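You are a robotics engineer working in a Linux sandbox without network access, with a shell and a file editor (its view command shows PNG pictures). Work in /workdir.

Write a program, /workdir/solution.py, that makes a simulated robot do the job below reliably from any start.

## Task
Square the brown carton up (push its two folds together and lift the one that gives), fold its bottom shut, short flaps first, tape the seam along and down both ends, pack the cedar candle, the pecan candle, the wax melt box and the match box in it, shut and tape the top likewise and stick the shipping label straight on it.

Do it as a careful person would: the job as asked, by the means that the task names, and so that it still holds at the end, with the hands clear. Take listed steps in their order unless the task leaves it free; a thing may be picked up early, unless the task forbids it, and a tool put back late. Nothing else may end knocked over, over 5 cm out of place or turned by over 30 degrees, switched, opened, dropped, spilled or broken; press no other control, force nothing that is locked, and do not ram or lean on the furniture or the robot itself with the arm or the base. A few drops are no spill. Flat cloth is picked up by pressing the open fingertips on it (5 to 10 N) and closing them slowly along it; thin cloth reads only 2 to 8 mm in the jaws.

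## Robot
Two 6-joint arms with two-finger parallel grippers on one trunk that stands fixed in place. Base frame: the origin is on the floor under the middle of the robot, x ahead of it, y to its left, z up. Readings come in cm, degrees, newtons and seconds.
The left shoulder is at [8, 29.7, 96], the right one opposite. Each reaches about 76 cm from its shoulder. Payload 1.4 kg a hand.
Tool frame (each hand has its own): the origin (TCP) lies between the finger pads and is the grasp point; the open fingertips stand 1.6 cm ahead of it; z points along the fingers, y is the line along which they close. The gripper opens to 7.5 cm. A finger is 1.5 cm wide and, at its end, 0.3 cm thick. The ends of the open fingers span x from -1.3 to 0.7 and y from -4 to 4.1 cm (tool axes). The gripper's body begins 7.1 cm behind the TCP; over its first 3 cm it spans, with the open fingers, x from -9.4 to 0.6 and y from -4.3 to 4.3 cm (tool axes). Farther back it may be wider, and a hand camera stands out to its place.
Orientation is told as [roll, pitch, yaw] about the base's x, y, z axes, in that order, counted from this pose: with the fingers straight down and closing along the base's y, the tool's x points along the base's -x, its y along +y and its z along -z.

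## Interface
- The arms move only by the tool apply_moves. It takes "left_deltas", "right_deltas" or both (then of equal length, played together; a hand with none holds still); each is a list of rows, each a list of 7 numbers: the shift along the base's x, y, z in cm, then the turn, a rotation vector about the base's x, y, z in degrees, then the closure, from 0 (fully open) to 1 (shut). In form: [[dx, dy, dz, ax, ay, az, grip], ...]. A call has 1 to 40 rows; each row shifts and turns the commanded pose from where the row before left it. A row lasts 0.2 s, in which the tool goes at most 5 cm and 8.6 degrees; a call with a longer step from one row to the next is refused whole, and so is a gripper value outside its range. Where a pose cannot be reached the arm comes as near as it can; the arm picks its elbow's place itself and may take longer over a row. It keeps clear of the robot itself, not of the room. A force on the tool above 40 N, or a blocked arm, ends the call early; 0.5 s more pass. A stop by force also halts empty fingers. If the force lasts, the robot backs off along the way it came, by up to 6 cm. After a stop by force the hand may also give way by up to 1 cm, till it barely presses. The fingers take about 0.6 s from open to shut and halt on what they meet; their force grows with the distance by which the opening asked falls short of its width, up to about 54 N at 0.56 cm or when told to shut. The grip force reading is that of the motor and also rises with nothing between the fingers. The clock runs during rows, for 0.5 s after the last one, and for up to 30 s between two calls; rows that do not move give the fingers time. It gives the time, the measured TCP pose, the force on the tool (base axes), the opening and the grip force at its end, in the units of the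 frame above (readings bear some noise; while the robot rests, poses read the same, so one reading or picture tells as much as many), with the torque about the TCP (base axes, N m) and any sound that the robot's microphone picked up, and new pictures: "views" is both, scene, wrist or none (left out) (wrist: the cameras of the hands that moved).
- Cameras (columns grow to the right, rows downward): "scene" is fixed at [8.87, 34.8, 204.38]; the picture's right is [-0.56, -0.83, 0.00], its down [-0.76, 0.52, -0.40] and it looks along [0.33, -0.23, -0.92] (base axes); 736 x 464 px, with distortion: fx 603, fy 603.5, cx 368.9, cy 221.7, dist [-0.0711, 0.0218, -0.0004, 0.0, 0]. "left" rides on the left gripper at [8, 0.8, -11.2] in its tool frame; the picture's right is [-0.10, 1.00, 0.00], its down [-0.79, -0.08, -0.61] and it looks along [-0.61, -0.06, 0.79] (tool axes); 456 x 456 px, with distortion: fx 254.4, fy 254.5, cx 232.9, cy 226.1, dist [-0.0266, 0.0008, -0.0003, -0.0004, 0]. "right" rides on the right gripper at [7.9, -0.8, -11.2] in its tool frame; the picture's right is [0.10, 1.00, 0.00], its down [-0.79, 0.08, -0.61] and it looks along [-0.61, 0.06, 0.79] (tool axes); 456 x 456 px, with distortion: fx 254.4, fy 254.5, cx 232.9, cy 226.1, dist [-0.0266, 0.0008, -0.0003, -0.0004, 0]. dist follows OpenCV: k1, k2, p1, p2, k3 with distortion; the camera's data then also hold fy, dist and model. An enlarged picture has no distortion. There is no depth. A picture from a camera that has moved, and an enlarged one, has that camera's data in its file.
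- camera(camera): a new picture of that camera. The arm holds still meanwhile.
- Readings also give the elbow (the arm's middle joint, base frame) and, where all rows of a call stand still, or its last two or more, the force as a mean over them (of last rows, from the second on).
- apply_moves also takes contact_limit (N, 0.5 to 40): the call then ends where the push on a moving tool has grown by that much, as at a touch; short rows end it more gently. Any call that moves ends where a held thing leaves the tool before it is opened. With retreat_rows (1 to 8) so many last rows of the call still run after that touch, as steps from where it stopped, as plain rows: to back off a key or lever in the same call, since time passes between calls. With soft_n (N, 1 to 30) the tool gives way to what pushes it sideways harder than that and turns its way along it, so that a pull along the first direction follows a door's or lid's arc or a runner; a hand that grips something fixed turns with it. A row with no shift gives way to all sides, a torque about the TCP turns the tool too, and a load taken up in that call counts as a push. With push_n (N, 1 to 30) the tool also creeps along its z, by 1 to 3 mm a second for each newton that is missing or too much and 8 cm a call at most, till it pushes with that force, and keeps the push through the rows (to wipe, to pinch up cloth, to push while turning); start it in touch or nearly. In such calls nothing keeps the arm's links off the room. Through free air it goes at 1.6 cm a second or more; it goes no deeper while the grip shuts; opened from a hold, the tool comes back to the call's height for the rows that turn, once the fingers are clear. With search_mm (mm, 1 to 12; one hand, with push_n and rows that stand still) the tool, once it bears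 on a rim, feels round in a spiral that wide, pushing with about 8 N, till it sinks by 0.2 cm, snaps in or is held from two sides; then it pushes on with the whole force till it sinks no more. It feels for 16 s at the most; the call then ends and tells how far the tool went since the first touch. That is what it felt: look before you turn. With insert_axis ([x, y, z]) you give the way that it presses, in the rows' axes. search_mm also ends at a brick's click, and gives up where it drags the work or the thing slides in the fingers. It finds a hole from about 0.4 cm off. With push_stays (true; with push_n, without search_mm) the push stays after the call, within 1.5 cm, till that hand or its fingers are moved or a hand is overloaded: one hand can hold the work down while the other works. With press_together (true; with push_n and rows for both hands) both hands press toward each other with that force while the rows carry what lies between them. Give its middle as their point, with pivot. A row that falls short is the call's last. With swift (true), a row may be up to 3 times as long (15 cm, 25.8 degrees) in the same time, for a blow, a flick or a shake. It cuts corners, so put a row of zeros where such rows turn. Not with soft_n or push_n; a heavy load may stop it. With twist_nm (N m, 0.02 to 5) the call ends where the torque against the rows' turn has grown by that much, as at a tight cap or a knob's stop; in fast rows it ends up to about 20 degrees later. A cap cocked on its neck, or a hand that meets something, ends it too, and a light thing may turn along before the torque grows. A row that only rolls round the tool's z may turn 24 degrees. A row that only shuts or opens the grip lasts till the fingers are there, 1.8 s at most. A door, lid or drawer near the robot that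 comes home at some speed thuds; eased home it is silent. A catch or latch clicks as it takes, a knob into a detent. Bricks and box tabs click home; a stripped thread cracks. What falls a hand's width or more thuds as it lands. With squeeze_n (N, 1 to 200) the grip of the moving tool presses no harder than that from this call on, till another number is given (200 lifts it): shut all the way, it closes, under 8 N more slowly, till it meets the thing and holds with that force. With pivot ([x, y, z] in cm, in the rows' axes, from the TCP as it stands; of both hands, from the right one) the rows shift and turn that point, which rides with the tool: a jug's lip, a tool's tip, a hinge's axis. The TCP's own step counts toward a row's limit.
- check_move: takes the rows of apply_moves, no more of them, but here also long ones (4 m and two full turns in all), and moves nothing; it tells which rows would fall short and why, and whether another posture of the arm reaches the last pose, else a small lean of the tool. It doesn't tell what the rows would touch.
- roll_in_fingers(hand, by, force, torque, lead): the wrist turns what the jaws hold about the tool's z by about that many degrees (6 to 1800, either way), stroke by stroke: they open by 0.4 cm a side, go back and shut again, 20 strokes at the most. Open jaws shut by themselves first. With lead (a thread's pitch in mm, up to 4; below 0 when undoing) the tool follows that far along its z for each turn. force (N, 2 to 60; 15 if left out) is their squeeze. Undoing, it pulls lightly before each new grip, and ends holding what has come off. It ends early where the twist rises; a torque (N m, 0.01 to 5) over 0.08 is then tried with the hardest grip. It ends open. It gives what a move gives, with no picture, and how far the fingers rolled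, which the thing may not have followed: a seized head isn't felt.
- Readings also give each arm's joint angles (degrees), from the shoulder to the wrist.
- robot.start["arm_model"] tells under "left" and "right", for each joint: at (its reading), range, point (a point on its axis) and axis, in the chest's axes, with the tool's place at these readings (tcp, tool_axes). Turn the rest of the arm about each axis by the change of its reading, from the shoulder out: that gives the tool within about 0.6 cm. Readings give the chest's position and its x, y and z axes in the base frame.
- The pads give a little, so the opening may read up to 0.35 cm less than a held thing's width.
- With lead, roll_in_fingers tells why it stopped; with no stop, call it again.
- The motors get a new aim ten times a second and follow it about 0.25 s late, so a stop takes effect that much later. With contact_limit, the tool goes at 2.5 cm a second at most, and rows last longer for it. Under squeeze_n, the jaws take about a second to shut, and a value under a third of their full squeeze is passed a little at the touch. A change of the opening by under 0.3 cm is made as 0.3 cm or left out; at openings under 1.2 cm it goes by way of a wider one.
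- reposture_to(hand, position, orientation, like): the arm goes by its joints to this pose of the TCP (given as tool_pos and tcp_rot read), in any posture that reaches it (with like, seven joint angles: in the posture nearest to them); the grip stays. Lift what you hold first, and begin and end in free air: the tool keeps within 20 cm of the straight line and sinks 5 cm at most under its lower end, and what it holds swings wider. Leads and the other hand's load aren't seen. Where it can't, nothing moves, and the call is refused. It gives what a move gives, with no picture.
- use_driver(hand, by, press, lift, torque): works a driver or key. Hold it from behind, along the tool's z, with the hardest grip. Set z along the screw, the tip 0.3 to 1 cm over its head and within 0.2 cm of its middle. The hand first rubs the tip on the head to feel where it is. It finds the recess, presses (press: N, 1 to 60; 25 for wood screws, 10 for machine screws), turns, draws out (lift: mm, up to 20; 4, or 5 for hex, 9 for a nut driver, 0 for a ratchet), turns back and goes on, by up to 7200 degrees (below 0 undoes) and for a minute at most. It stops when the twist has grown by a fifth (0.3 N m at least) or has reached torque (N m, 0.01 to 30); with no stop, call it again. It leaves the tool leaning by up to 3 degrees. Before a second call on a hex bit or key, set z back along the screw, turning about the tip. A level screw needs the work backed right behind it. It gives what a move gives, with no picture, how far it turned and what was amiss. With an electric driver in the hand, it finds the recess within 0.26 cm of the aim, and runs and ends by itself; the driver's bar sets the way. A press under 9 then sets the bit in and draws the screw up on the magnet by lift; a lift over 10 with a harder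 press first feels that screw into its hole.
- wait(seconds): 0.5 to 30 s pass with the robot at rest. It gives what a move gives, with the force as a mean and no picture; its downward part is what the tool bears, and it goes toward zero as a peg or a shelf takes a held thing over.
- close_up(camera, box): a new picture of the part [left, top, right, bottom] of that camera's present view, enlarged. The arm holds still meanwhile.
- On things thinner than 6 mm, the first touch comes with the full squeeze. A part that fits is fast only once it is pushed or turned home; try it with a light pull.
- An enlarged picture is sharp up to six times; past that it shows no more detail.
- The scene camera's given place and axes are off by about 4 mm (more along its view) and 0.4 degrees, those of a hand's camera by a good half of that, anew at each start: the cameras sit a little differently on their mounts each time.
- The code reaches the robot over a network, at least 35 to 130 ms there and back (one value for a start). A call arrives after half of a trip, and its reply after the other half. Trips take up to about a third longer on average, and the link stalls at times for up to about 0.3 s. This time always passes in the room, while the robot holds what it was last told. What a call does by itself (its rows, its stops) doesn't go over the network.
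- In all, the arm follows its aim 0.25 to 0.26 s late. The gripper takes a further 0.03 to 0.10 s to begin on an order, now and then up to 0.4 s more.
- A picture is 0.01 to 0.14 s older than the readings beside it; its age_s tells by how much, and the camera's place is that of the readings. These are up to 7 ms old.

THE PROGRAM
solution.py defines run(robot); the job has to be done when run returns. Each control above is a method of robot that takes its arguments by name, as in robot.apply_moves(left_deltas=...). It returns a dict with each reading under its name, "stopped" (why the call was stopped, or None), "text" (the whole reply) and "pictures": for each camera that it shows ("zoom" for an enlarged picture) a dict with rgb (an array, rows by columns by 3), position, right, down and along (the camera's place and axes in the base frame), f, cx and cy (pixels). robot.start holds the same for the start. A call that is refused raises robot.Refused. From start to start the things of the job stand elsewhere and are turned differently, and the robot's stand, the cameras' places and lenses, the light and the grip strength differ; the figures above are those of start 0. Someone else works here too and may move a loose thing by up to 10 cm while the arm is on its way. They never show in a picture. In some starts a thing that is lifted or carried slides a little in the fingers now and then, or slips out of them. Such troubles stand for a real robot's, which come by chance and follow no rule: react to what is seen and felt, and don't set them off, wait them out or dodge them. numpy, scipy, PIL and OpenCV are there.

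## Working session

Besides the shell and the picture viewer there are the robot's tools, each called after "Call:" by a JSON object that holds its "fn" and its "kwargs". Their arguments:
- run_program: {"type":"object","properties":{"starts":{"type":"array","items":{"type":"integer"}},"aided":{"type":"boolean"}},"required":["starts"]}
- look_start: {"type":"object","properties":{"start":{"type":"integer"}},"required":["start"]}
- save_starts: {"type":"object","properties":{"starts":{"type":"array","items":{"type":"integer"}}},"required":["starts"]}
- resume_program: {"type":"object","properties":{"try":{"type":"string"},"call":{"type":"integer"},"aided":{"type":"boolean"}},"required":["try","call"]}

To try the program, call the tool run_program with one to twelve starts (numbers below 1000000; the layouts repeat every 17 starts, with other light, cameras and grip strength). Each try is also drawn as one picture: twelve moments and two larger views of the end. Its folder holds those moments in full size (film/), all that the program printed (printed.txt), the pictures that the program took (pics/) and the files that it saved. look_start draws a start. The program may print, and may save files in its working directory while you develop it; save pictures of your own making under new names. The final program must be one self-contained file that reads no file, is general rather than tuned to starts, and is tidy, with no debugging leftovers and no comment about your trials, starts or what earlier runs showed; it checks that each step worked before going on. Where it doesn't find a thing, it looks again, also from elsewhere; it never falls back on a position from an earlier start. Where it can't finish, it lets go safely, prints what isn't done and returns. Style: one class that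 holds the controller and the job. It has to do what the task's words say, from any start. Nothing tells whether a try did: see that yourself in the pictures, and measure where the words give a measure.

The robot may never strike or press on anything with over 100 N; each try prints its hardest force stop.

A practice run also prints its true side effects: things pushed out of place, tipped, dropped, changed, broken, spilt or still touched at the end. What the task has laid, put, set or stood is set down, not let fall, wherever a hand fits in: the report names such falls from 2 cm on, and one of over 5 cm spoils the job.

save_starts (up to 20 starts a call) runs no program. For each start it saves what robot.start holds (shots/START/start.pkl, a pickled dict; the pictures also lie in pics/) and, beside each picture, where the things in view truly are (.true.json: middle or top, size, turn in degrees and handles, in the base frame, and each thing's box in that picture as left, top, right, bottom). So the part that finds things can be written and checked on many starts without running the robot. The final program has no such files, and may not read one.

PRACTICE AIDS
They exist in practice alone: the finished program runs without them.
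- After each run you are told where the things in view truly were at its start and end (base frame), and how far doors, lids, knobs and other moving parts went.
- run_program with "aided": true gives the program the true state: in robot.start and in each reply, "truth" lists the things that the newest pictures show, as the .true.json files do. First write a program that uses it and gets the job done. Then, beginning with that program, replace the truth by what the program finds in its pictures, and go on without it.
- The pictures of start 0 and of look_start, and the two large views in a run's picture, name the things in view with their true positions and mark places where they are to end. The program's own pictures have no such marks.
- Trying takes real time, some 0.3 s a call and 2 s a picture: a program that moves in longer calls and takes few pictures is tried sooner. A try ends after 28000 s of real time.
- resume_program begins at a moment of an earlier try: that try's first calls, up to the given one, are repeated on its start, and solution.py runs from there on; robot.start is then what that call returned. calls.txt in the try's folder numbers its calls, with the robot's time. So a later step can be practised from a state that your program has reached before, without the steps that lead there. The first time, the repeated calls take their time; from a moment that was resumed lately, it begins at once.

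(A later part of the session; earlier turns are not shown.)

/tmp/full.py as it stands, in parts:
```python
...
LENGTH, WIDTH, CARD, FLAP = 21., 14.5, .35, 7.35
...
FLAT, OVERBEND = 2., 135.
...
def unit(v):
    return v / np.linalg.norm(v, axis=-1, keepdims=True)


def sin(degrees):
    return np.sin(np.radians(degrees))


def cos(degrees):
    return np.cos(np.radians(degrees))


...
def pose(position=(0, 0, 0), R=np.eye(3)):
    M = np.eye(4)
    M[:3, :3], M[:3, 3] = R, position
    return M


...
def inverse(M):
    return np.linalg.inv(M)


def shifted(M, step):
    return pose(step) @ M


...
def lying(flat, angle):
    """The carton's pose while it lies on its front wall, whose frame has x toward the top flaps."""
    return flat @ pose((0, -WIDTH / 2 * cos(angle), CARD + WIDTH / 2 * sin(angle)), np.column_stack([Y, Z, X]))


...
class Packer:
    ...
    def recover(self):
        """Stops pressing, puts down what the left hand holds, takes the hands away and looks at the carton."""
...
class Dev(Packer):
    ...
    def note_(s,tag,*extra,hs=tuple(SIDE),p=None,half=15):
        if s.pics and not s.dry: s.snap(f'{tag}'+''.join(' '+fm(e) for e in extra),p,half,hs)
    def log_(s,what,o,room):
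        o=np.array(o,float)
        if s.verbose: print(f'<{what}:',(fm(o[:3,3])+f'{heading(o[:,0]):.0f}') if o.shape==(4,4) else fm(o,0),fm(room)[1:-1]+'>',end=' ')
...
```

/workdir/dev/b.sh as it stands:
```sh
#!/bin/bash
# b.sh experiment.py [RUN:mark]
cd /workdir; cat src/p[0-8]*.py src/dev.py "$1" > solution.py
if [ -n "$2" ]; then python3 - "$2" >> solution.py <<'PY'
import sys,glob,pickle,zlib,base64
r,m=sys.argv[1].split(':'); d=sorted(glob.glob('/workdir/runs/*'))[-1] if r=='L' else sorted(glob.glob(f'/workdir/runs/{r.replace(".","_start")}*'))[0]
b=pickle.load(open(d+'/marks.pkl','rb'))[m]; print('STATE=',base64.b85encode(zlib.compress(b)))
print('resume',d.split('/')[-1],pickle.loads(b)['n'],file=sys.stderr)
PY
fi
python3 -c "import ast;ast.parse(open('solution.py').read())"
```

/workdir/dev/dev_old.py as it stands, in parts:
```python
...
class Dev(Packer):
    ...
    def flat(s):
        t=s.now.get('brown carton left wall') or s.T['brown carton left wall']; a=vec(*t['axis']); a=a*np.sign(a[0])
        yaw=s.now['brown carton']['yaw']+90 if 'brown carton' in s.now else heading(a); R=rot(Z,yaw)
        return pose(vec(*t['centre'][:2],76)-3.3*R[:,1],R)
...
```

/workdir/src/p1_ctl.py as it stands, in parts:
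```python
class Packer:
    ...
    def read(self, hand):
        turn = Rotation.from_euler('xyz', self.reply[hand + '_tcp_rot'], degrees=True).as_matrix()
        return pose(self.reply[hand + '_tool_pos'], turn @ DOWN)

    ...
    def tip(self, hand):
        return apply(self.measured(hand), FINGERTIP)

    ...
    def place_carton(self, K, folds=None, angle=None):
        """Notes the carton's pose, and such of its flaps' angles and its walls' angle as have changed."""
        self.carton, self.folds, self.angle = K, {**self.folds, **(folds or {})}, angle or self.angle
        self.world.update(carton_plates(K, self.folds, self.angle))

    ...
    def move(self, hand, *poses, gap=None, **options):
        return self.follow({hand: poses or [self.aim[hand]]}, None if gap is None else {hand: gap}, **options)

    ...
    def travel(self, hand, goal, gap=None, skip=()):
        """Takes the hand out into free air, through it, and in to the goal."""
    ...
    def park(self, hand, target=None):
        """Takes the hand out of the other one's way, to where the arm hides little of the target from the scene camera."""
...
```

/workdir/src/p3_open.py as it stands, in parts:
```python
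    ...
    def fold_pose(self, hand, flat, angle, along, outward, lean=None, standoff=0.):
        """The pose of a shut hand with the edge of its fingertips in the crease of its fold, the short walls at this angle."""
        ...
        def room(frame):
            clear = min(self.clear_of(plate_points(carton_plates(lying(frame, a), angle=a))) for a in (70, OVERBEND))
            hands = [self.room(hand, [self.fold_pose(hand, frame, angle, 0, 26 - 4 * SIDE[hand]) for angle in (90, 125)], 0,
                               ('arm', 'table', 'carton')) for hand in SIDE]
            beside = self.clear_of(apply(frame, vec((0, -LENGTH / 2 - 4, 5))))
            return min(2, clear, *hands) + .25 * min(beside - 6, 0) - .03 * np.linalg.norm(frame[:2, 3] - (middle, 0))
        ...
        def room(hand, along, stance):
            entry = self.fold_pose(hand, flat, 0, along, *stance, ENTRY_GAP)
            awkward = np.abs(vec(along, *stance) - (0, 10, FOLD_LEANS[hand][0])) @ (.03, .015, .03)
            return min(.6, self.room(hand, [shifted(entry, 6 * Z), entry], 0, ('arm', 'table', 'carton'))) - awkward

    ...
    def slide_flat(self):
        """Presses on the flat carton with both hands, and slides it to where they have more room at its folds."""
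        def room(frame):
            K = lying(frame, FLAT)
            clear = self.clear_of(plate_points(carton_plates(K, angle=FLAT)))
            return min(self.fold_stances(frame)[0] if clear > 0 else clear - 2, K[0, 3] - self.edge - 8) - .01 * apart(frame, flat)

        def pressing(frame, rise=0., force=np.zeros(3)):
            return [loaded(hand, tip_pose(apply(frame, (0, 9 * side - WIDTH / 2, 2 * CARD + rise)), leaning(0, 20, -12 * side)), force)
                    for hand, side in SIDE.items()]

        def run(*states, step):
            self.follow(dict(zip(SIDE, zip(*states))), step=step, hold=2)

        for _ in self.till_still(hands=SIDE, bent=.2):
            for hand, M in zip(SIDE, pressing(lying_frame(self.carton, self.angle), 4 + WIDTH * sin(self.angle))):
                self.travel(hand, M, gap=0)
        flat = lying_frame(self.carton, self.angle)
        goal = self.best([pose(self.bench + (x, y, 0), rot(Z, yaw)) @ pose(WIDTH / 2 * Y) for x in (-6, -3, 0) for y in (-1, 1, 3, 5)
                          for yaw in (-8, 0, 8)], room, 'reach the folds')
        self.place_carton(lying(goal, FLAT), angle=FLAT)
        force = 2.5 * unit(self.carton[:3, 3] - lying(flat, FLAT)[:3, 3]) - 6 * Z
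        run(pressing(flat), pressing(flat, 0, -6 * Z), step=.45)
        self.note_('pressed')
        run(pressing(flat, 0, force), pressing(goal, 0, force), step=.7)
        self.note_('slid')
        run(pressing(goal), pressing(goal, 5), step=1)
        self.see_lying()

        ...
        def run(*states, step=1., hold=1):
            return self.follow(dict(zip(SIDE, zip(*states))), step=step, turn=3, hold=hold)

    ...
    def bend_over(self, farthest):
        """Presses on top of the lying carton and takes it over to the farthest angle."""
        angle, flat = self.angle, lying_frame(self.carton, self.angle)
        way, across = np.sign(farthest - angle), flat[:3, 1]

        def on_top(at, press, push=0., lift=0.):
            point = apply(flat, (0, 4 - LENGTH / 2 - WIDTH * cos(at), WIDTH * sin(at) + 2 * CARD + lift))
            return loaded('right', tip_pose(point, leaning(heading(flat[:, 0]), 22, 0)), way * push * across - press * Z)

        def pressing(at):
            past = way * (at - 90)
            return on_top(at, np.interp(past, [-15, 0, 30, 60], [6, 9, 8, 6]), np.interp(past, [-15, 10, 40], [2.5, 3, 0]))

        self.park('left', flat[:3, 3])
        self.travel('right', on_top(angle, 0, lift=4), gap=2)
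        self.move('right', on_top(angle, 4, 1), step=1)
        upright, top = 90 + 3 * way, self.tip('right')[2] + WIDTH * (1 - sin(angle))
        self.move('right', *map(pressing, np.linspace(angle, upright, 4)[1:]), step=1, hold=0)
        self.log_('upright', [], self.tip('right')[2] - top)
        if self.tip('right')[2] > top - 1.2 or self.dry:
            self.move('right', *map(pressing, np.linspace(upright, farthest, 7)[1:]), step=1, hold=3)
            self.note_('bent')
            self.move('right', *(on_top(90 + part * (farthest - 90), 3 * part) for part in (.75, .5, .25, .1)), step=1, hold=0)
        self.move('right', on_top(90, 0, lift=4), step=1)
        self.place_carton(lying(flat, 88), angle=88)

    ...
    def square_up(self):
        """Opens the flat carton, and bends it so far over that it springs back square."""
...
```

View /workdir/dev/o.png

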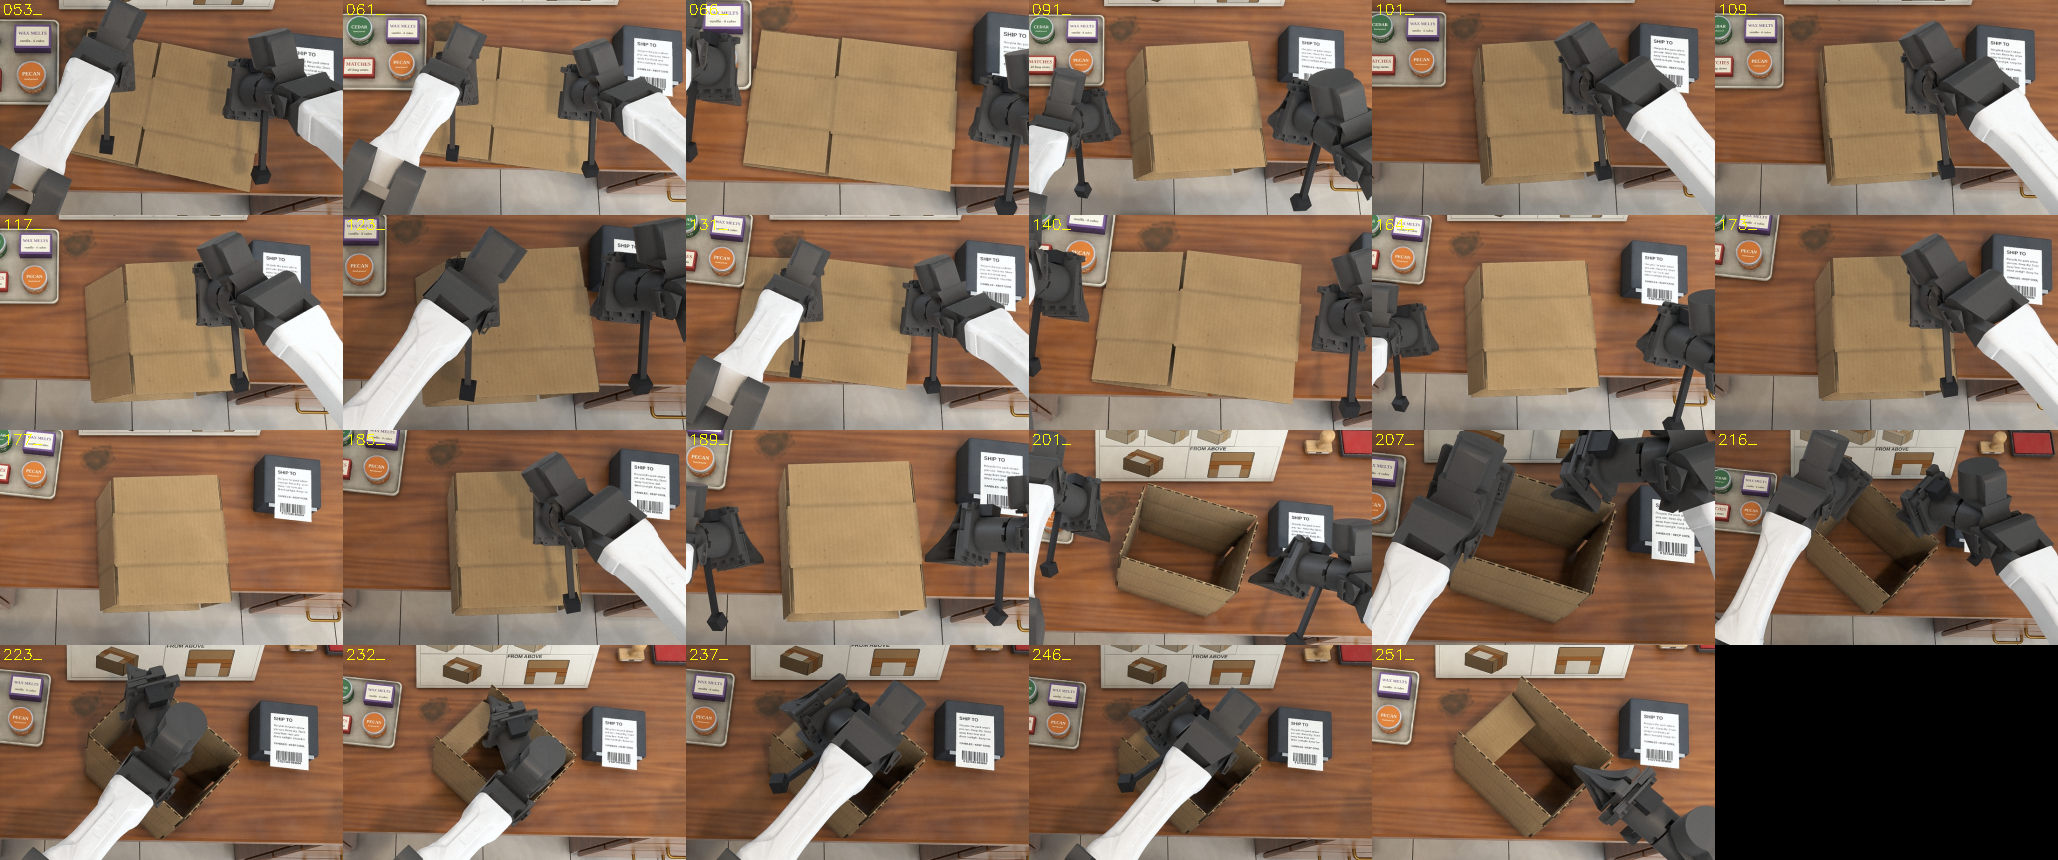

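```bash
cd /workdir && python3 - <<'E'
p='src/p3_open.py'; s=open(p).read()
a="""        self.park('left', flat[:3, 3])
        self.travel('right', on_top(angle, 0, lift=4), gap=2)
"""
assert a in s
s=s.replace(a,"""        backing = shifted(self.fold_pose('left', flat, 105, 0, 22), 1.2 * Z)
        aside = shifted(backing, 4 * across + 5 * Z)
        backed = way > 0 and self.room('left', [aside, backing], 0, ('arm', 'table', 'carton')) > 0
        if backed:
            self.travel('left', aside, gap=0)
            self.move('left', backing, step=1)
        else:
            self.park('left', flat[:3, 3])
        self.travel('right', on_top(angle, 0, lift=4), gap=2)
""")
a="""        self.log_('upright', [], self.tip('right')[2] - top)
"""
s=s.replace(a,"""        if backed:
            self.move('left', aside, step=1.5)
            self.park('left', flat[:3, 3])
        self.log_('upright', [backed], self.tip('right')[2] - top)
""")
s=s.replace('''"""Presses on top of the lying carton and takes it over to the farthest angle."""''','''"""Presses on top of the lying carton and takes it over to the farthest angle. The left hand keeps it from sliding."""''')
a="""        self.place_carton(lying(goal, FLAT), angle=FLAT)
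        force = 2.5 * unit(self.carton[:3, 3] - lying(flat, FLAT)[:3, 3]) - 6 * Z
        run(pressing(flat), pressing(flat, 0, -6 * Z), step=.45)
        self.note_('pressed')
        run(pressing(flat, 0, force), pressing(goal, 0, force), step=.7)
        self.note_('slid')
        run(pressing(goal), pressing(goal, 5), step=1)
"""
assert a in s
s=s.replace(a,"""        # A half-open carton spreads as it sinks, while its top wall stays under the fingers.
        spread, top = WIDTH * (1 - cos(self.angle)), WIDTH * sin(self.angle)
        last = goal @ pose(-spread * Y)
        first = flat @ pose(np.clip((inverse(flat) @ last)[1, 3], -spread, 0) * Y)
        self.place_carton(lying(goal, FLAT), angle=FLAT)
        force = 2.5 * unit((lying(last, FLAT) - lying(first, FLAT))[:3, 3]) - 6 * Z
        run(pressing(flat, top), pressing(first), pressing(first, 0, -6 * Z), step=.45)
        self.note_('pressed')
        run(pressing(first, 0, force), pressing(last, 0, force), step=.7)
        self.note_('slid')
        run(pressing(last), pressing(last, 5), step=1)
""")
open(p,'w').write(s)
E
grep -n "def park" -A16 src/p1_ctl.py | cut -c1-150; grep -n "def travel" -A22 src/p1_ctl.py | cut -c1-150
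cat > dev/e1.py <<'E'
def experiment(c):
    c.recover(); c.square_up()
E
dev/b.sh dev/e1.py 101.204:e1
```

```text
236:    def park(self, hand, target=None):
237-        """Takes the hand out of the other one's way, to where the arm hides little of the target from the scene camera."""
238-        target = vec(45, 0, TABLE + 5) if target is None else target
239-        places = [(swing, out, z) for swing in (20, 40, 60, 80, 100) for out, z in ((22, 101), (30, 104))]
240-        poses = np.array([pose(arm_base(hand) * (1, 1, 0) + rot(Z, SIDE[hand] * swing) @ (out, 0, z), leaning(SIDE[hand] * swing, 20))
241-                          for swing, out, z in places])
242-        points = grid(pose(target), np.linspace(-15, 15, 7), np.linspace(-20, 20, 9))
243-        hides = [hidden(self.scene['position'], points, balls + (0, 0, 0, 1)).mean()
244-                 for balls in self.balls(hand, solve_joints(hand, poses)[0])]
245-        goal = poses[np.argmin(np.array(hides) + np.linspace(0, .06, len(poses)))]
246-        if np.linalg.norm(self.aim[hand][:3, 3] - goal[:3, 3]) > 2:
247-            self.travel(hand, goal)
219:    def travel(self, hand, goal, gap=None, skip=()):
220-        """Takes the hand out into free air, through it, and in to the goal."""
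221-        if self.joints(hand, goal)[1] < 0:
222-            raise RuntimeError(f'the {hand} hand cannot reach its next place')
223-        widest = max(self.gap(hand), gap or 0)
224-        for detour in range(3):
225-            first, last = self.way_out(hand, self.aim[hand], self.gap(hand), skip), self.way_out(hand, goal, widest, skip)
226-            way, kept = self.plan(hand, first, last, widest, skip, detour), [first]
227-            for here, after in zip(way, way[1:]):
228-                if steps_between(kept[-1], after, 4, 8) > 1:
229-                    kept.append(here)
230-            if ((np.allclose(first, self.aim[hand]) or self.move(hand, first, step=1.5, hold=0)) and self.settle(hand)
231-                    and self.move(hand, *kept[1:], last, gap=gap, step=4, turn=8)
232-                    and (np.allclose(last, goal) or self.move(hand, goal, step=1.5))):
233-                return
234-        raise RuntimeError(f'the {hand} hand is held up on its way')
235-
236-    def park(self, hand, target=None):
237-        """Takes the hand out of the other one's way, to where the arm hides little of the target from the scene camera."""
238-        target = vec(45, 0, TABLE + 5) if target is None else target
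239-        places = [(swing, out, z) for swing in (20, 40, 60, 80, 100) for out, z in ((22, 101), (30, 104))]
240-        poses = np.array([pose(arm_base(hand) * (1, 1, 0) + rot(Z, SIDE[hand] * swing) @ (out, 0, z), leaning(SIDE[hand] * swing, 20))
241-                          for swing, out, z in places])resume 101_start204 323
```

Call:
{"fn": "resume_program", "kwargs": {"try": "101_start204", "call": 323, "aided": true}}

```text
start 204: the program ran to its end; ended at 731 s after 67 calls; force stops 4, the hardest at 44 N; side effects: none; picture: runs/109_start204/film.png
truly, at the start (base frame, cm): brown carton middle [46.5, 7.2, 76.2], turned -90.0 degrees; cedar candle middle [57.5, 34.5, 78.3], turned -90.0 degrees; brown carton inside top [42.0, 7.2, 83.6], turned -90.0 degrees; pecan candle middle [49.7, 25.5, 78.3], turned -90.0 degrees; wax melt box middle [57.7, 25.5, 77.8], turned -90.0 degrees; match box middle [49.5, 34.6, 77.5], turned -90.0 degrees; shipping label middle [50.9, -29.5, 83.5], turned -90.0 degrees; brown carton back bottom flap middle [37.7, -7.3, 77.1], turned to 0.0 degrees (shut 90.0, open 0.0); brown carton front bottom flap middle [37.7, 7.2, 76.2], turned to 0.0 degrees (shut 90.0, open 0.0); brown carton left bottom flap middle [38.1, 10.5, 76.8], turned to 0.0 degrees (shut 90.0, open 0.0); brown carton back wall middle [46.5, -7.3, 77.1], turned to 178.0 degrees (shut 90.0, open 0.0); brown carton left wall middle [46.5, 10.5, 76.8], turned to 2.0 degrees (shut 90.0, open 0.0); teal t-shirt middle [44.1, 68.9, 79.1], its own corners (two of the hem, then the upper outer ends) [[40.9, 67.8, 76.9], [43.5, 67.1, 76.1], [49.9, 60.3, 76.1], [41.4, 78.9, 76.2]], the middle of its top edge [48.5, 70.6, 76.2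], 21% lying open; brown carton back top flap middle [55.3, -7.3, 77.1], turned to 0.0 degrees (shut 90.0, open 0.0); red tape gun middle [50.0, 48.5, 78.9], turned 0.0 degrees; brown carton front top flap middle [55.3, 7.2, 76.2], turned to 0.0 degrees (shut 90.0, open 0.0)
truly, at the end (base frame, cm): brown carton middle [44.3, -3.0, 76.2], turned -89.0 degrees; cedar candle middle [57.5, 34.5, 78.3], turned -90.0 degrees; brown carton inside top [39.8, -3.2, 83.6], turned -89.0 degrees; pecan candle middle [49.7, 25.5, 78.3], turned -90.0 degrees; wax melt box middle [57.7, 25.5, 77.8], turned -90.0 degrees; match box middle [49.5, 34.6, 77.5], turned -90.0 degrees; shipping label middle [50.9, -29.5, 83.5], turned -90.0 degrees; brown carton back wall middle [44.3, -3.5, 91.0], turned to 91.7 degrees (shut 90.0, open 0.0); brown carton back bottom flap middle [35.5, -3.7, 91.1], turned to -0.9 degrees (shut 90.0, open 0.0); brown carton back top flap middle [53.0, -3.2, 91.0], turned to 0.2 degrees (shut 90.0, open 0.0); brown carton right wall middle [44.5, -13.9, 83.6], turned to 88.3 degrees (shut 90.0, open 0.0); brown carton right bottom flap middle [36.2, -14.0, 83.6], turned to 1.5 degrees (shut 90.0, open 0.0); brown carton right top flap middle [52.9, -13.7, 83.6], turned to 0.2 degrees (shut 90.0, open 0.0); brown carton left wall middle [44.0, 7.4, 83.6], turned to 88.3 degrees (shut 90.0, open 0.0); brown carton left bottom flap middle [35.6, 7.2, 83.6], turned to -0.2 degrees (shut 90.0, open 0.0); brown carton front bottom flap middle [35.5, -3.3, 76.2], turned to 0.4 degrees (shut 90.0, open 0.0)
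truly, parts that move: brown carton back bottom flap turns from 90 (shut) to 0 (open) degrees: 0 at the start, -1 to 0.3 on the way, -0.9 at the end; brown carton front bottom flap turns from 90 (shut) to 0 (open) degrees: 0 at the start, 0 to 2.1 on the way, 0.4 at the end; brown carton left bottom flap turns from 90 (shut) to 0 (open) degrees: 0 at the start, -1.6 to 4.5 on the way, -0.2 at the end; brown carton back wall turns from 90 (shut) to 0 (open) degrees: 178 at the start, 45 to 178 on the way, 91.7 at the end; brown carton left wall turns from 90 (shut) to 0 (open) degrees: 2 at the start, 2 to 135 on the way, 88.3 at the end; brown carton back top flap turns from 90 (shut) to 0 (open) degrees: 0 at the start, 0 to 0.2 on the way, 0.2 at the end; brown carton front top flap turns from 90 (shut) to 0 (open) degrees: 0 at the start, 0 to 1 on the way, 0.9 at the end; brown carton left top flap turns from 90 (shut) to 0 (open) degrees: 0 at the start, -0.5 to 0 on the way, -0.5 at the end
#327 saw q0.92/1  err[0.0 -0.1 -0.1]-0,-0 | 
#332 saw q0.82/3  err[0.1 -0.1 0.0]-0,0 | 
<reach the folds: [43.5 6.1 76.0]-8 0.5> #339 saw q0.76/3  err[0.0 0.1 0.0]-0,1 | w17 K[42.5 -4.3 78.6] x87
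#346 saw q0.77/3  err[0.1 0.0 -0.1]0,0 | w19 K[42.5 -4.2 78.8]
<reach the folds: [43.5 6.1 76.0]-8 0.6> #352 saw q0.83/3  err[0.0 0.1 0.0]-0,0 | w17 K[42.4 -2.2 78.5] x82
<stances: [-3 10 -27 10 10] 0.5> #360 saw q0.76/3  err[0.0 -0.1 0.0]-0,0 | w19 K[42.4 -2.1 78.7]
<raised: [6] 0.0 -0.2> <met: [16 498] 34.8> <open the carton: [44.0 -3.1 76.0]-4 1.9> <45: [15] 29.2 10.7> #378 saw q0.92/1  err[0.1 -0.1 0.0]-0,-0 | w80 K[44.3 -3.5 83.5] x91
<upright: [1] -0.2> #390 saw q0.93/1  err[0.0 -0.1 0.0]0,-0 | w88 K[44.3 -3.3 83.6]
real 153
```

```bash
cd /workdir && diff -r bak/src_107 src; grep -n "def slide_flat" -A75 src/p3_open.py
```

```text
diff -r bak/src_107/p3_open.py src/p3_open.py
69a70,73
>         # A half-open carton spreads as it sinks, while its top wall stays under the fingers.
>         spread, top = WIDTH * (1 - cos(self.angle)), WIDTH * sin(self.angle)
>         last = goal @ pose(-spread * Y)
>         first = flat @ pose(np.clip((inverse(flat) @ last)[1, 3], -spread, 0) * Y)
71,72c75,76
<         force = 2.5 * unit(self.carton[:3, 3] - lying(flat, FLAT)[:3, 3]) - 6 * Z
<         run(pressing(flat), pressing(flat, 0, -6 * Z), step=.45)
---
>         force = 2.5 * unit((lying(last, FLAT) - lying(first, FLAT))[:3, 3]) - 6 * Z
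>         run(pressing(flat, top), pressing(first), pressing(first, 0, -6 * Z), step=.45)
74c78
<         run(pressing(flat, 0, force), pressing(goal, 0, force), step=.7)
---
>         run(pressing(first, 0, force), pressing(last, 0, force), step=.7)
76c80
<         run(pressing(goal), pressing(goal, 5), step=1)
---
>         run(pressing(last), pressing(last, 5), step=1)
192c196
<         """Presses on top of the lying carton and takes it over to the farthest angle."""
---
>         """Presses on top of the lying carton and takes it over to the farthest angle. The left hand keeps it from sliding."""
204c208,215
<         self.park('left', flat[:3, 3])
---
>         backing = shifted(self.fold_pose('left', flat, 105, 0, 22), 1.2 * Z)
>         aside = shifted(backing, 4 * across + 5 * Z)
>         backed = way > 0 and self.room('left', [aside, backing], 0, ('arm', 'table', 'carton')) > 0
>         if backed:
>             self.travel('left', aside, gap=0)
>             self.move('left', backing, step=1)
>         else:
>             self.park('left', flat[:3, 3])
209c220,223
<         self.log_('upright', [], self.tip('right')[2] - top)
---
>         if backed:
>             self.move('left', aside, step=1.5)
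>             self.park('left', flat[:3, 3])
>         self.log_('upright', [backed], self.tip('right')[2] - top)
50:    def slide_flat(self):
51-        """Presses on the flat carton with both hands, and slides it to where they have more room at its folds."""
52-        def room(frame):
53-            K = lying(frame, FLAT)
54-            clear = self.clear_of(plate_points(carton_plates(K, angle=FLAT)))
55-            return min(self.fold_stances(frame)[0] if clear > 0 else clear - 2, K[0, 3] - self.edge - 8) - .01 * apart(frame, flat)
56-
57-        def pressing(frame, rise=0., force=np.zeros(3)):
58-            return [loaded(hand, tip_pose(apply(frame, (0, 9 * side - WIDTH / 2, 2 * CARD + rise)), leaning(0, 20, -12 * side)), force)
59-                    for hand, side in SIDE.items()]
60-
61-        def run(*states, step):
62-            self.follow(dict(zip(SIDE, zip(*states))), step=step, hold=2)
63-
64-        for _ in self.till_still(hands=SIDE, bent=.2):
65-            for hand, M in zip(SIDE, pressing(lying_frame(self.carton, self.angle), 4 + WIDTH * sin(self.angle))):
66-                self.travel(hand, M, gap=0)
67-        flat = lying_frame(self.carton, self.angle)
68-        goal = self.best([pose(self.bench + (x, y, 0), rot(Z, yaw)) @ pose(WIDTH / 2 * Y) for x in (-6, -3, 0) for y in (-1, 1, 3, 5)
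69-                          for yaw in (-8, 0, 8)], room, 'reach the folds')
70-        # A half-open carton spreads as it sinks, while its top wall stays under the fingers.
71-        spread, top = WIDTH * (1 - cos(self.angle)), WIDTH * sin(self.angle)
72-        last = goal @ pose(-spread * Y)
73-        first = flat @ pose(np.clip((inverse(flat) @ last)[1, 3], -spread, 0) * Y)
74-        self.place_carton(lying(goal, FLAT), angle=FLAT)
75-        force = 2.5 * unit((lying(last, FLAT) - lying(first, FLAT))[:3, 3]) - 6 * Z
76-        run(pressing(flat, top), pressing(first), pressing(first, 0, -6 * Z), step=.45)
77-        self.note_('pressed')
78-        run(pressing(first, 0, force), pressing(last, 0, force), step=.7)
79-        self.note_('slid')
80-        run(pressing(last), pressing(last, 5), step=1)
81-        self.see_lying()
82-
83-    def meet_folds(self, higher):
84-        """Feels for the table beside each fold, raises the right fingertips, and pushes the carton against them.
85-
86-        Higher: how far above the crease they are to meet it.
87-        """
88-        at = lambda hand, standoff=ENTRY_GAP: self.fold_pose(hand, flat, 0, along, *stances[hand], standoff)
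89-        if self.angle < 5:
90-            self.place_carton(lying(lying_frame(self.carton, self.angle), FLAT), angle=FLAT)
91-        for _ in self.till_still(hands=SIDE, bent=.2):
92-            flat = lying_frame(self.carton, self.angle)
93-            room, along, stances = self.fold_stances(flat)
94-            self.log_('stances', [along, *stances['left'], *stances['right']], room)
95-            if room < -1:
96-                raise RuntimeError('no room to reach the folds')
97-            for hand in SIDE:
98-                self.travel(hand, shifted(at(hand), 7 * Z), gap=0)
99-        flat = lying_frame(self.carton, self.angle)
100-        across, lean = flat[:3, 1], stances['right'][1]
101-        self.follow({hand: [shifted(at(hand), 3 * Z)] for hand in SIDE}, step=1.5)
102-        places = {hand: shifted(at(hand), self.lag(hand) * (1, 1, 0)) for hand in SIDE}
103-        self.follow({hand: [shifted(M, 3 * Z), shifted(M, -1.2 * Z)] for hand, M in places.items()}, step=.45, hold=2)
104-        floor = {hand: np.clip(self.tip(hand)[2] - TABLE, -1.2, 1.2) for hand in SIDE}
105-        height = WIDTH * sin(self.angle) + CARD + higher - .6 * sin(max(lean, 0))
106-        self.move('right', shifted(places['right'], (floor['right'] + .3) * Z), step=.5)
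107-        for _ in range(8):
108-            missing = TABLE + floor['right'] + height - self.tip('right')[2]
109-            if abs(missing) < .08:
110-                break
111-            self.move('right', shifted(self.aim['right'], .7 * missing * Z), step=.3)
112-        self.log_('raised', missing * 100, list(floor.values()))
113-        shift = (self.tip('right') - apply(at('right', 0), FINGERTIP)) @ across - WIDTH * (1 - cos(self.angle))
114-        flat = shifted(flat, shift * across)
115-        stand = shifted(at('left', 0), floor['left'] * Z)
116-        self.move('left', loaded('left', stand, -2 * across - 2 * Z), loaded('left', stand, -7 * across - 3 * Z), step=.5, hold=2)
117-        if (slack := self.span() - LENGTH - WIDTH * cos(self.angle)) > .4:
118-            self.move('right', loaded('right', shifted(self.aim['right'], min(slack, 2) * across), 3 * across), step=.4, hold=2)
119-            flat = shifted(flat, min(slack, 2) * across)
120-        self.log_('met', [100 * (self.tip(h)[2] - TABLE - floor[h]) for h in SIDE], self.span())
121-        return flat, along, floor, stances
122-
123-    def span(self):
124-        return np.linalg.norm(self.tip('left') - self.tip('right'))
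125-
```

```bash
cd /workdir && sed -n 1,49p src/p3_open.py; echo ......; sed -n 125,300p src/p3_open.py; cat dev/e1.py; cat dev/b.sh
```

```text
    # ---- squaring the carton up

    def best(self, options, score, what):
        """The option with the highest score, which is its room in cm."""
        room, choice = max(((score(option), k) for k, option in enumerate(options)))
        self.log_(what, options[choice] if 'square' not in what else [], room)
        if room < -1.5:
            raise RuntimeError(f'no room to {what}')
        return options[choice]

    def fold_pose(self, hand, flat, angle, along, outward, lean=None, standoff=0.):
        """The pose of a shut hand with the edge of its fingertips in the crease of its fold, the short walls at this angle."""
        if hand == 'left':
            point = (along, LENGTH / 2 + standoff + np.interp(angle, [0, 60], [.3, .7]), np.interp(angle, [80, 95], [0, .5]))
            usual = -np.clip(angle - 66, 34, 50)
        else:
            point, usual = (along, -LENGTH / 2 - WIDTH * cos(angle) - standoff - .3, WIDTH * sin(angle)), 15
        return tip_pose(apply(flat, point), leaning(heading(flat[:, 0]), outward, usual if lean is None else lean))

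    def opening_place(self, flat):
        """Where the carton has room to be bent over, and to be taken up after it has slid to the right meanwhile."""
        def room(frame):
            clear = min(self.clear_of(plate_points(carton_plates(lying(frame, a), angle=a))) for a in (70, OVERBEND))
            hands = [self.room(hand, [self.fold_pose(hand, frame, angle, 0, 26 - 4 * SIDE[hand]) for angle in (90, 125)], 0,
                               ('arm', 'table', 'carton')) for hand in SIDE]
            beside = self.clear_of(apply(frame, vec((0, -LENGTH / 2 - 4, 5))))
            return min(2, clear, *hands) + .25 * min(beside - 6, 0) - .03 * np.linalg.norm(frame[:2, 3] - (middle, 0))
        middle = np.clip(44, self.edge + 11, self.bench[0] + 3)
        frames = [pose((middle + x, self.bench[1] + y, TABLE), rot(Z, yaw)) for x in (-3, 0, 3)
                  for y in (-5, -3, -1, 1, 4) for yaw in (-6, heading(flat[:, 0]) / 2)]
        return self.best(frames, room, 'open the carton')

    def fold_stances(self, flat):
        """How much room the hands have to meet the folds, where along them, and how far each leans outward and sideways."""
        def room(hand, along, stance):
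            entry = self.fold_pose(hand, flat, 0, along, *stance, ENTRY_GAP)
            awkward = np.abs(vec(along, *stance) - (0, 10, FOLD_LEANS[hand][0])) @ (.03, .015, .03)
            return min(.6, self.room(hand, [shifted(entry, 6 * Z), entry], 0, ('arm', 'table', 'carton'))) - awkward

        def best(along):
            found = {hand: max((room(hand, along, stance), stance) for stance in itertools.product((0, 10, 20, 30), FOLD_LEANS[hand]))
                     for hand in SIDE}
            return min(min(found.values())[0], clear), along, {hand: stance for hand, (_, stance) in found.items()}

        pushed = lying(flat @ pose(-2 * ENTRY_GAP * Y), FLAT)
        clear = box_gap(np.insert(plate_points(carton_plates(pushed, angle=FLAT)), 3, 0, axis=1), self.world['feeder'])
        return max(map(best, (-3, 0, 3)))

......

    def raise_walls(self, higher):
        """Pushes the folds together, lifts the right one, and takes the walls past upright."""
        flat, along, floor, stances = self.meet_folds(higher)
        goal = self.opening_place(flat)

        def pushing(angle, push, slid=0., lift=0., drag=0., leant=1., rock=0.):
            frame = blend(flat, goal, slid)
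            outward = {'left': np.interp(slid, [0, 1], [stances['left'][0], 22]),
                       'right': np.interp(angle, [15, 75], [stances['right'][0], 30])}
            left, right = (shifted(blend(self.fold_pose(hand, frame, angle, along, *stances[hand]),
                                         self.fold_pose(hand, frame, angle, along, outward[hand]), leant), floor[hand] * Z)
                           for hand in SIDE)
            right = shifted(turned(right, apply(right, FINGERTIP), frame[:3, 0], rock), lift * Z)
            force = push * unit(apply(left, FINGERTIP) - apply(right, FINGERTIP))
            extra = drag * unit(goal[:3, 3] - flat[:3, 3]) - np.interp(angle, [75, 90], [1 if drag else 6, 0]) * Z
            return loaded('left', left, extra - force * (1, 1, 0)), loaded('right', right, force)

        def run(*states, step=1., hold=1):
            return self.follow(dict(zip(SIDE, zip(*states))), step=step, turn=3, hold=hold)

        def opens():
            run(pushing(FLAT, 7, lift=.6, leant=0), pushing(FLAT, 7, lift=3, leant=.3), pushing(FLAT, 8, lift=4), step=.6)
            for push, lift, rocks in ((15, 4, [0]), (20, 3, [0]), (24, 3, [0, -12, 6])):
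                pushes = [pushing(FLAT, push, lift=lift, rock=rock) for rock in rocks]
                if not (self.gripped(35.5, 1.6) and run(*pushes, step=.6, hold=2) and self.gripped(34.5, 2.5)):
                    break
                run(pushing(30, 14), pushing(45, 10), step=.7)
                self.log_('45', push, [self.span(), self.tip('right')[2] - TABLE])
                if self.gripped(30.6, 3.5) and self.tip('right')[2] > TABLE + 7:
                    return True
            return False

        if (self.gripped(LENGTH + WIDTH + .3, 1.2) and opens()
                and run(pushing(60, 7.5), pushing(75, 6), pushing(95, 5)) and self.gripped(24.5, 3)
                and run(pushing(95, 5, .05, drag=2), pushing(95, 5, 1, drag=2)) and self.gripped(24, 3.5)):
            run(pushing(110, 5, 1), pushing(124, 5, 1), hold=3)
            self.note_(124, self.span())
            if self.angle > 10 or self.span() > 18.1:
                # Fingertips that sit beside the creases have farther to go.
                run(pushing(135, 5, 1), hold=3)
            run(pushing(110, 2, 1), pushing(95, 1, 1), pushing(80, 0, 1), step=1.5)
            self.place_carton(lying(goal, 80), angle=80)
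        elif self.gripped(35.5, 1.4):
            run(pushing(FLAT, 6, lift=.5, leant=0), pushing(FLAT, 2, lift=.5, leant=0))
        else:
            self.follow({hand: [self.measured(hand)] for hand in SIDE}, step=1)
        aside = flat[:3, 1] * (.7 if self.span() > 28 else 3.5)
        self.follow({hand: [shifted(self.measured(hand) if self.span() > 28 else self.aim[hand], SIDE[hand] * aside * far + rise * Z)
                            for far, rise in ((1, .7), (1.6, 7))] for hand in SIDE})

    def see_lying(self):
        """Finds the carton lying on its front wall, at whatever angle its walls stand."""
        flat, found = lying_frame(self.carton, self.angle), []
        for angle in (self.angle, FLAT, 30, 60, 85):
            self.place_carton(lying(flat, angle), angle=angle)
            found.append((self.look_at_carton(doubt=12 if found else 4, bent=8), self.carton, self.angle))
            if found[0][0] > GOOD_FIT + .12:
                return
            for hand in SIDE:
                self.park(hand, flat[:3, 3])
        match, K, angle = max(found, key=lambda sight: sight[0])
        self.place_carton(K, angle=angle)
        if match < POOR_FIT:
            raise RuntimeError('the carton is lost from sight')

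    def gripped(self, span, slack):
        """Whether the two hands' fingertips are so far apart."""
        return abs(self.span() - span) < slack

    def bend_over(self, farthest):
        """Presses on top of the lying carton and takes it over to the farthest angle. The left hand keeps it from sliding."""
        angle, flat = self.angle, lying_frame(self.carton, self.angle)
        way, across = np.sign(farthest - angle), flat[:3, 1]

        def on_top(at, press, push=0., lift=0.):
            point = apply(flat, (0, 4 - LENGTH / 2 - WIDTH * cos(at), WIDTH * sin(at) + 2 * CARD + lift))
            return loaded('right', tip_pose(point, leaning(heading(flat[:, 0]), 22, 0)), way * push * across - press * Z)

        def pressing(at):
            past = way * (at - 90)
            return on_top(at, np.interp(past, [-15, 0, 30, 60], [6, 9, 8, 6]), np.interp(past, [-15, 10, 40], [2.5, 3, 0]))

        backing = shifted(self.fold_pose('left', flat, 105, 0, 22), 1.2 * Z)
        aside = shifted(backing, 4 * across + 5 * Z)
        backed = way > 0 and self.room('left', [aside, backing], 0, ('arm', 'table', 'carton')) > 0
        if backed:
            self.travel('left', aside, gap=0)
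            self.move('left', backing, step=1)
        else:
            self.park('left', flat[:3, 3])
        self.travel('right', on_top(angle, 0, lift=4), gap=2)
        self.move('right', on_top(angle, 4, 1), step=1)
        upright, top = 90 + 3 * way, self.tip('right')[2] + WIDTH * (1 - sin(angle))
        self.move('right', *map(pressing, np.linspace(angle, upright, 4)[1:]), step=1, hold=0)
        if backed:
            self.move('left', aside, step=1.5)
            self.park('left', flat[:3, 3])
        self.log_('upright', [backed], self.tip('right')[2] - top)
        if self.tip('right')[2] > top - 1.2 or self.dry:
            self.move('right', *map(pressing, np.linspace(upright, farthest, 7)[1:]), step=1, hold=3)
            self.note_('bent')
            self.move('right', *(on_top(90 + part * (farthest - 90), 3 * part) for part in (.75, .5, .25, .1)), step=1, hold=0)
        self.move('right', on_top(90, 0, lift=4), step=1)
        self.place_carton(lying(flat, 88), angle=88)

    def open_carton(self):
        """Raises the carton's walls till it can be bent over. One that is only half open is pressed flat again first."""
        heights = [.12, .12, .25, 0]
        while self.angle < 64:
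            if not heights:
                raise RuntimeError('the carton does not open')
            for enough in (.1, -.3):
                if self.angle > 22 or self.fold_stances(lying_frame(self.carton, self.angle))[0] < enough:
                    self.slide_flat()
            self.raise_walls(heights.pop(0))
            self.see_lying()

    def square_up(self):
        """Opens the flat carton, and bends it so far over that it springs back square."""
        farthest = 124
        for _ in range(4):
            self.open_carton()
            if abs(self.angle - 90) < 2.5:
                return
            farthest = min(farthest + 1.5 * (90 - self.angle), 155) if self.angle < 90 else 72 - 1.5 * (self.angle - 90)
            self.bend_over(farthest)
            if self.look_at_carton(doubt=3, bent=6) < GOOD_FIT:
                self.see_lying()
        if abs(self.angle - 90) > 6:
            raise RuntimeError('the carton does not stay square')
def experiment(c):
    c.recover(); c.square_up()
#!/bin/bash
# b.sh experiment.py [RUN:mark]
cd /workdir; cat src/p[0-8]*.py src/dev.py "$1" > solution.py
if [ -n "$2" ]; then python3 - "$2" >> solution.py <<'PY'
import sys,glob,pickle,zlib,base64
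r,m=sys.argv[1].split(':'); d=sorted(glob.glob('/workdir/runs/*'))[-1] if r=='L' else sorted(glob.glob(f'/workdir/runs/{r.replace(".","_start")}*'))[0]
b=pickle.load(open(d+'/marks.pkl','rb'))[m]; print('STATE=',base64.b85encode(zlib.compress(b)))
print('resume',d.split('/')[-1],pickle.loads(b)['n'],file=sys.stderr)
PY
fi
python3 -c "import ast;ast.parse(open('solution.py').read())"
```

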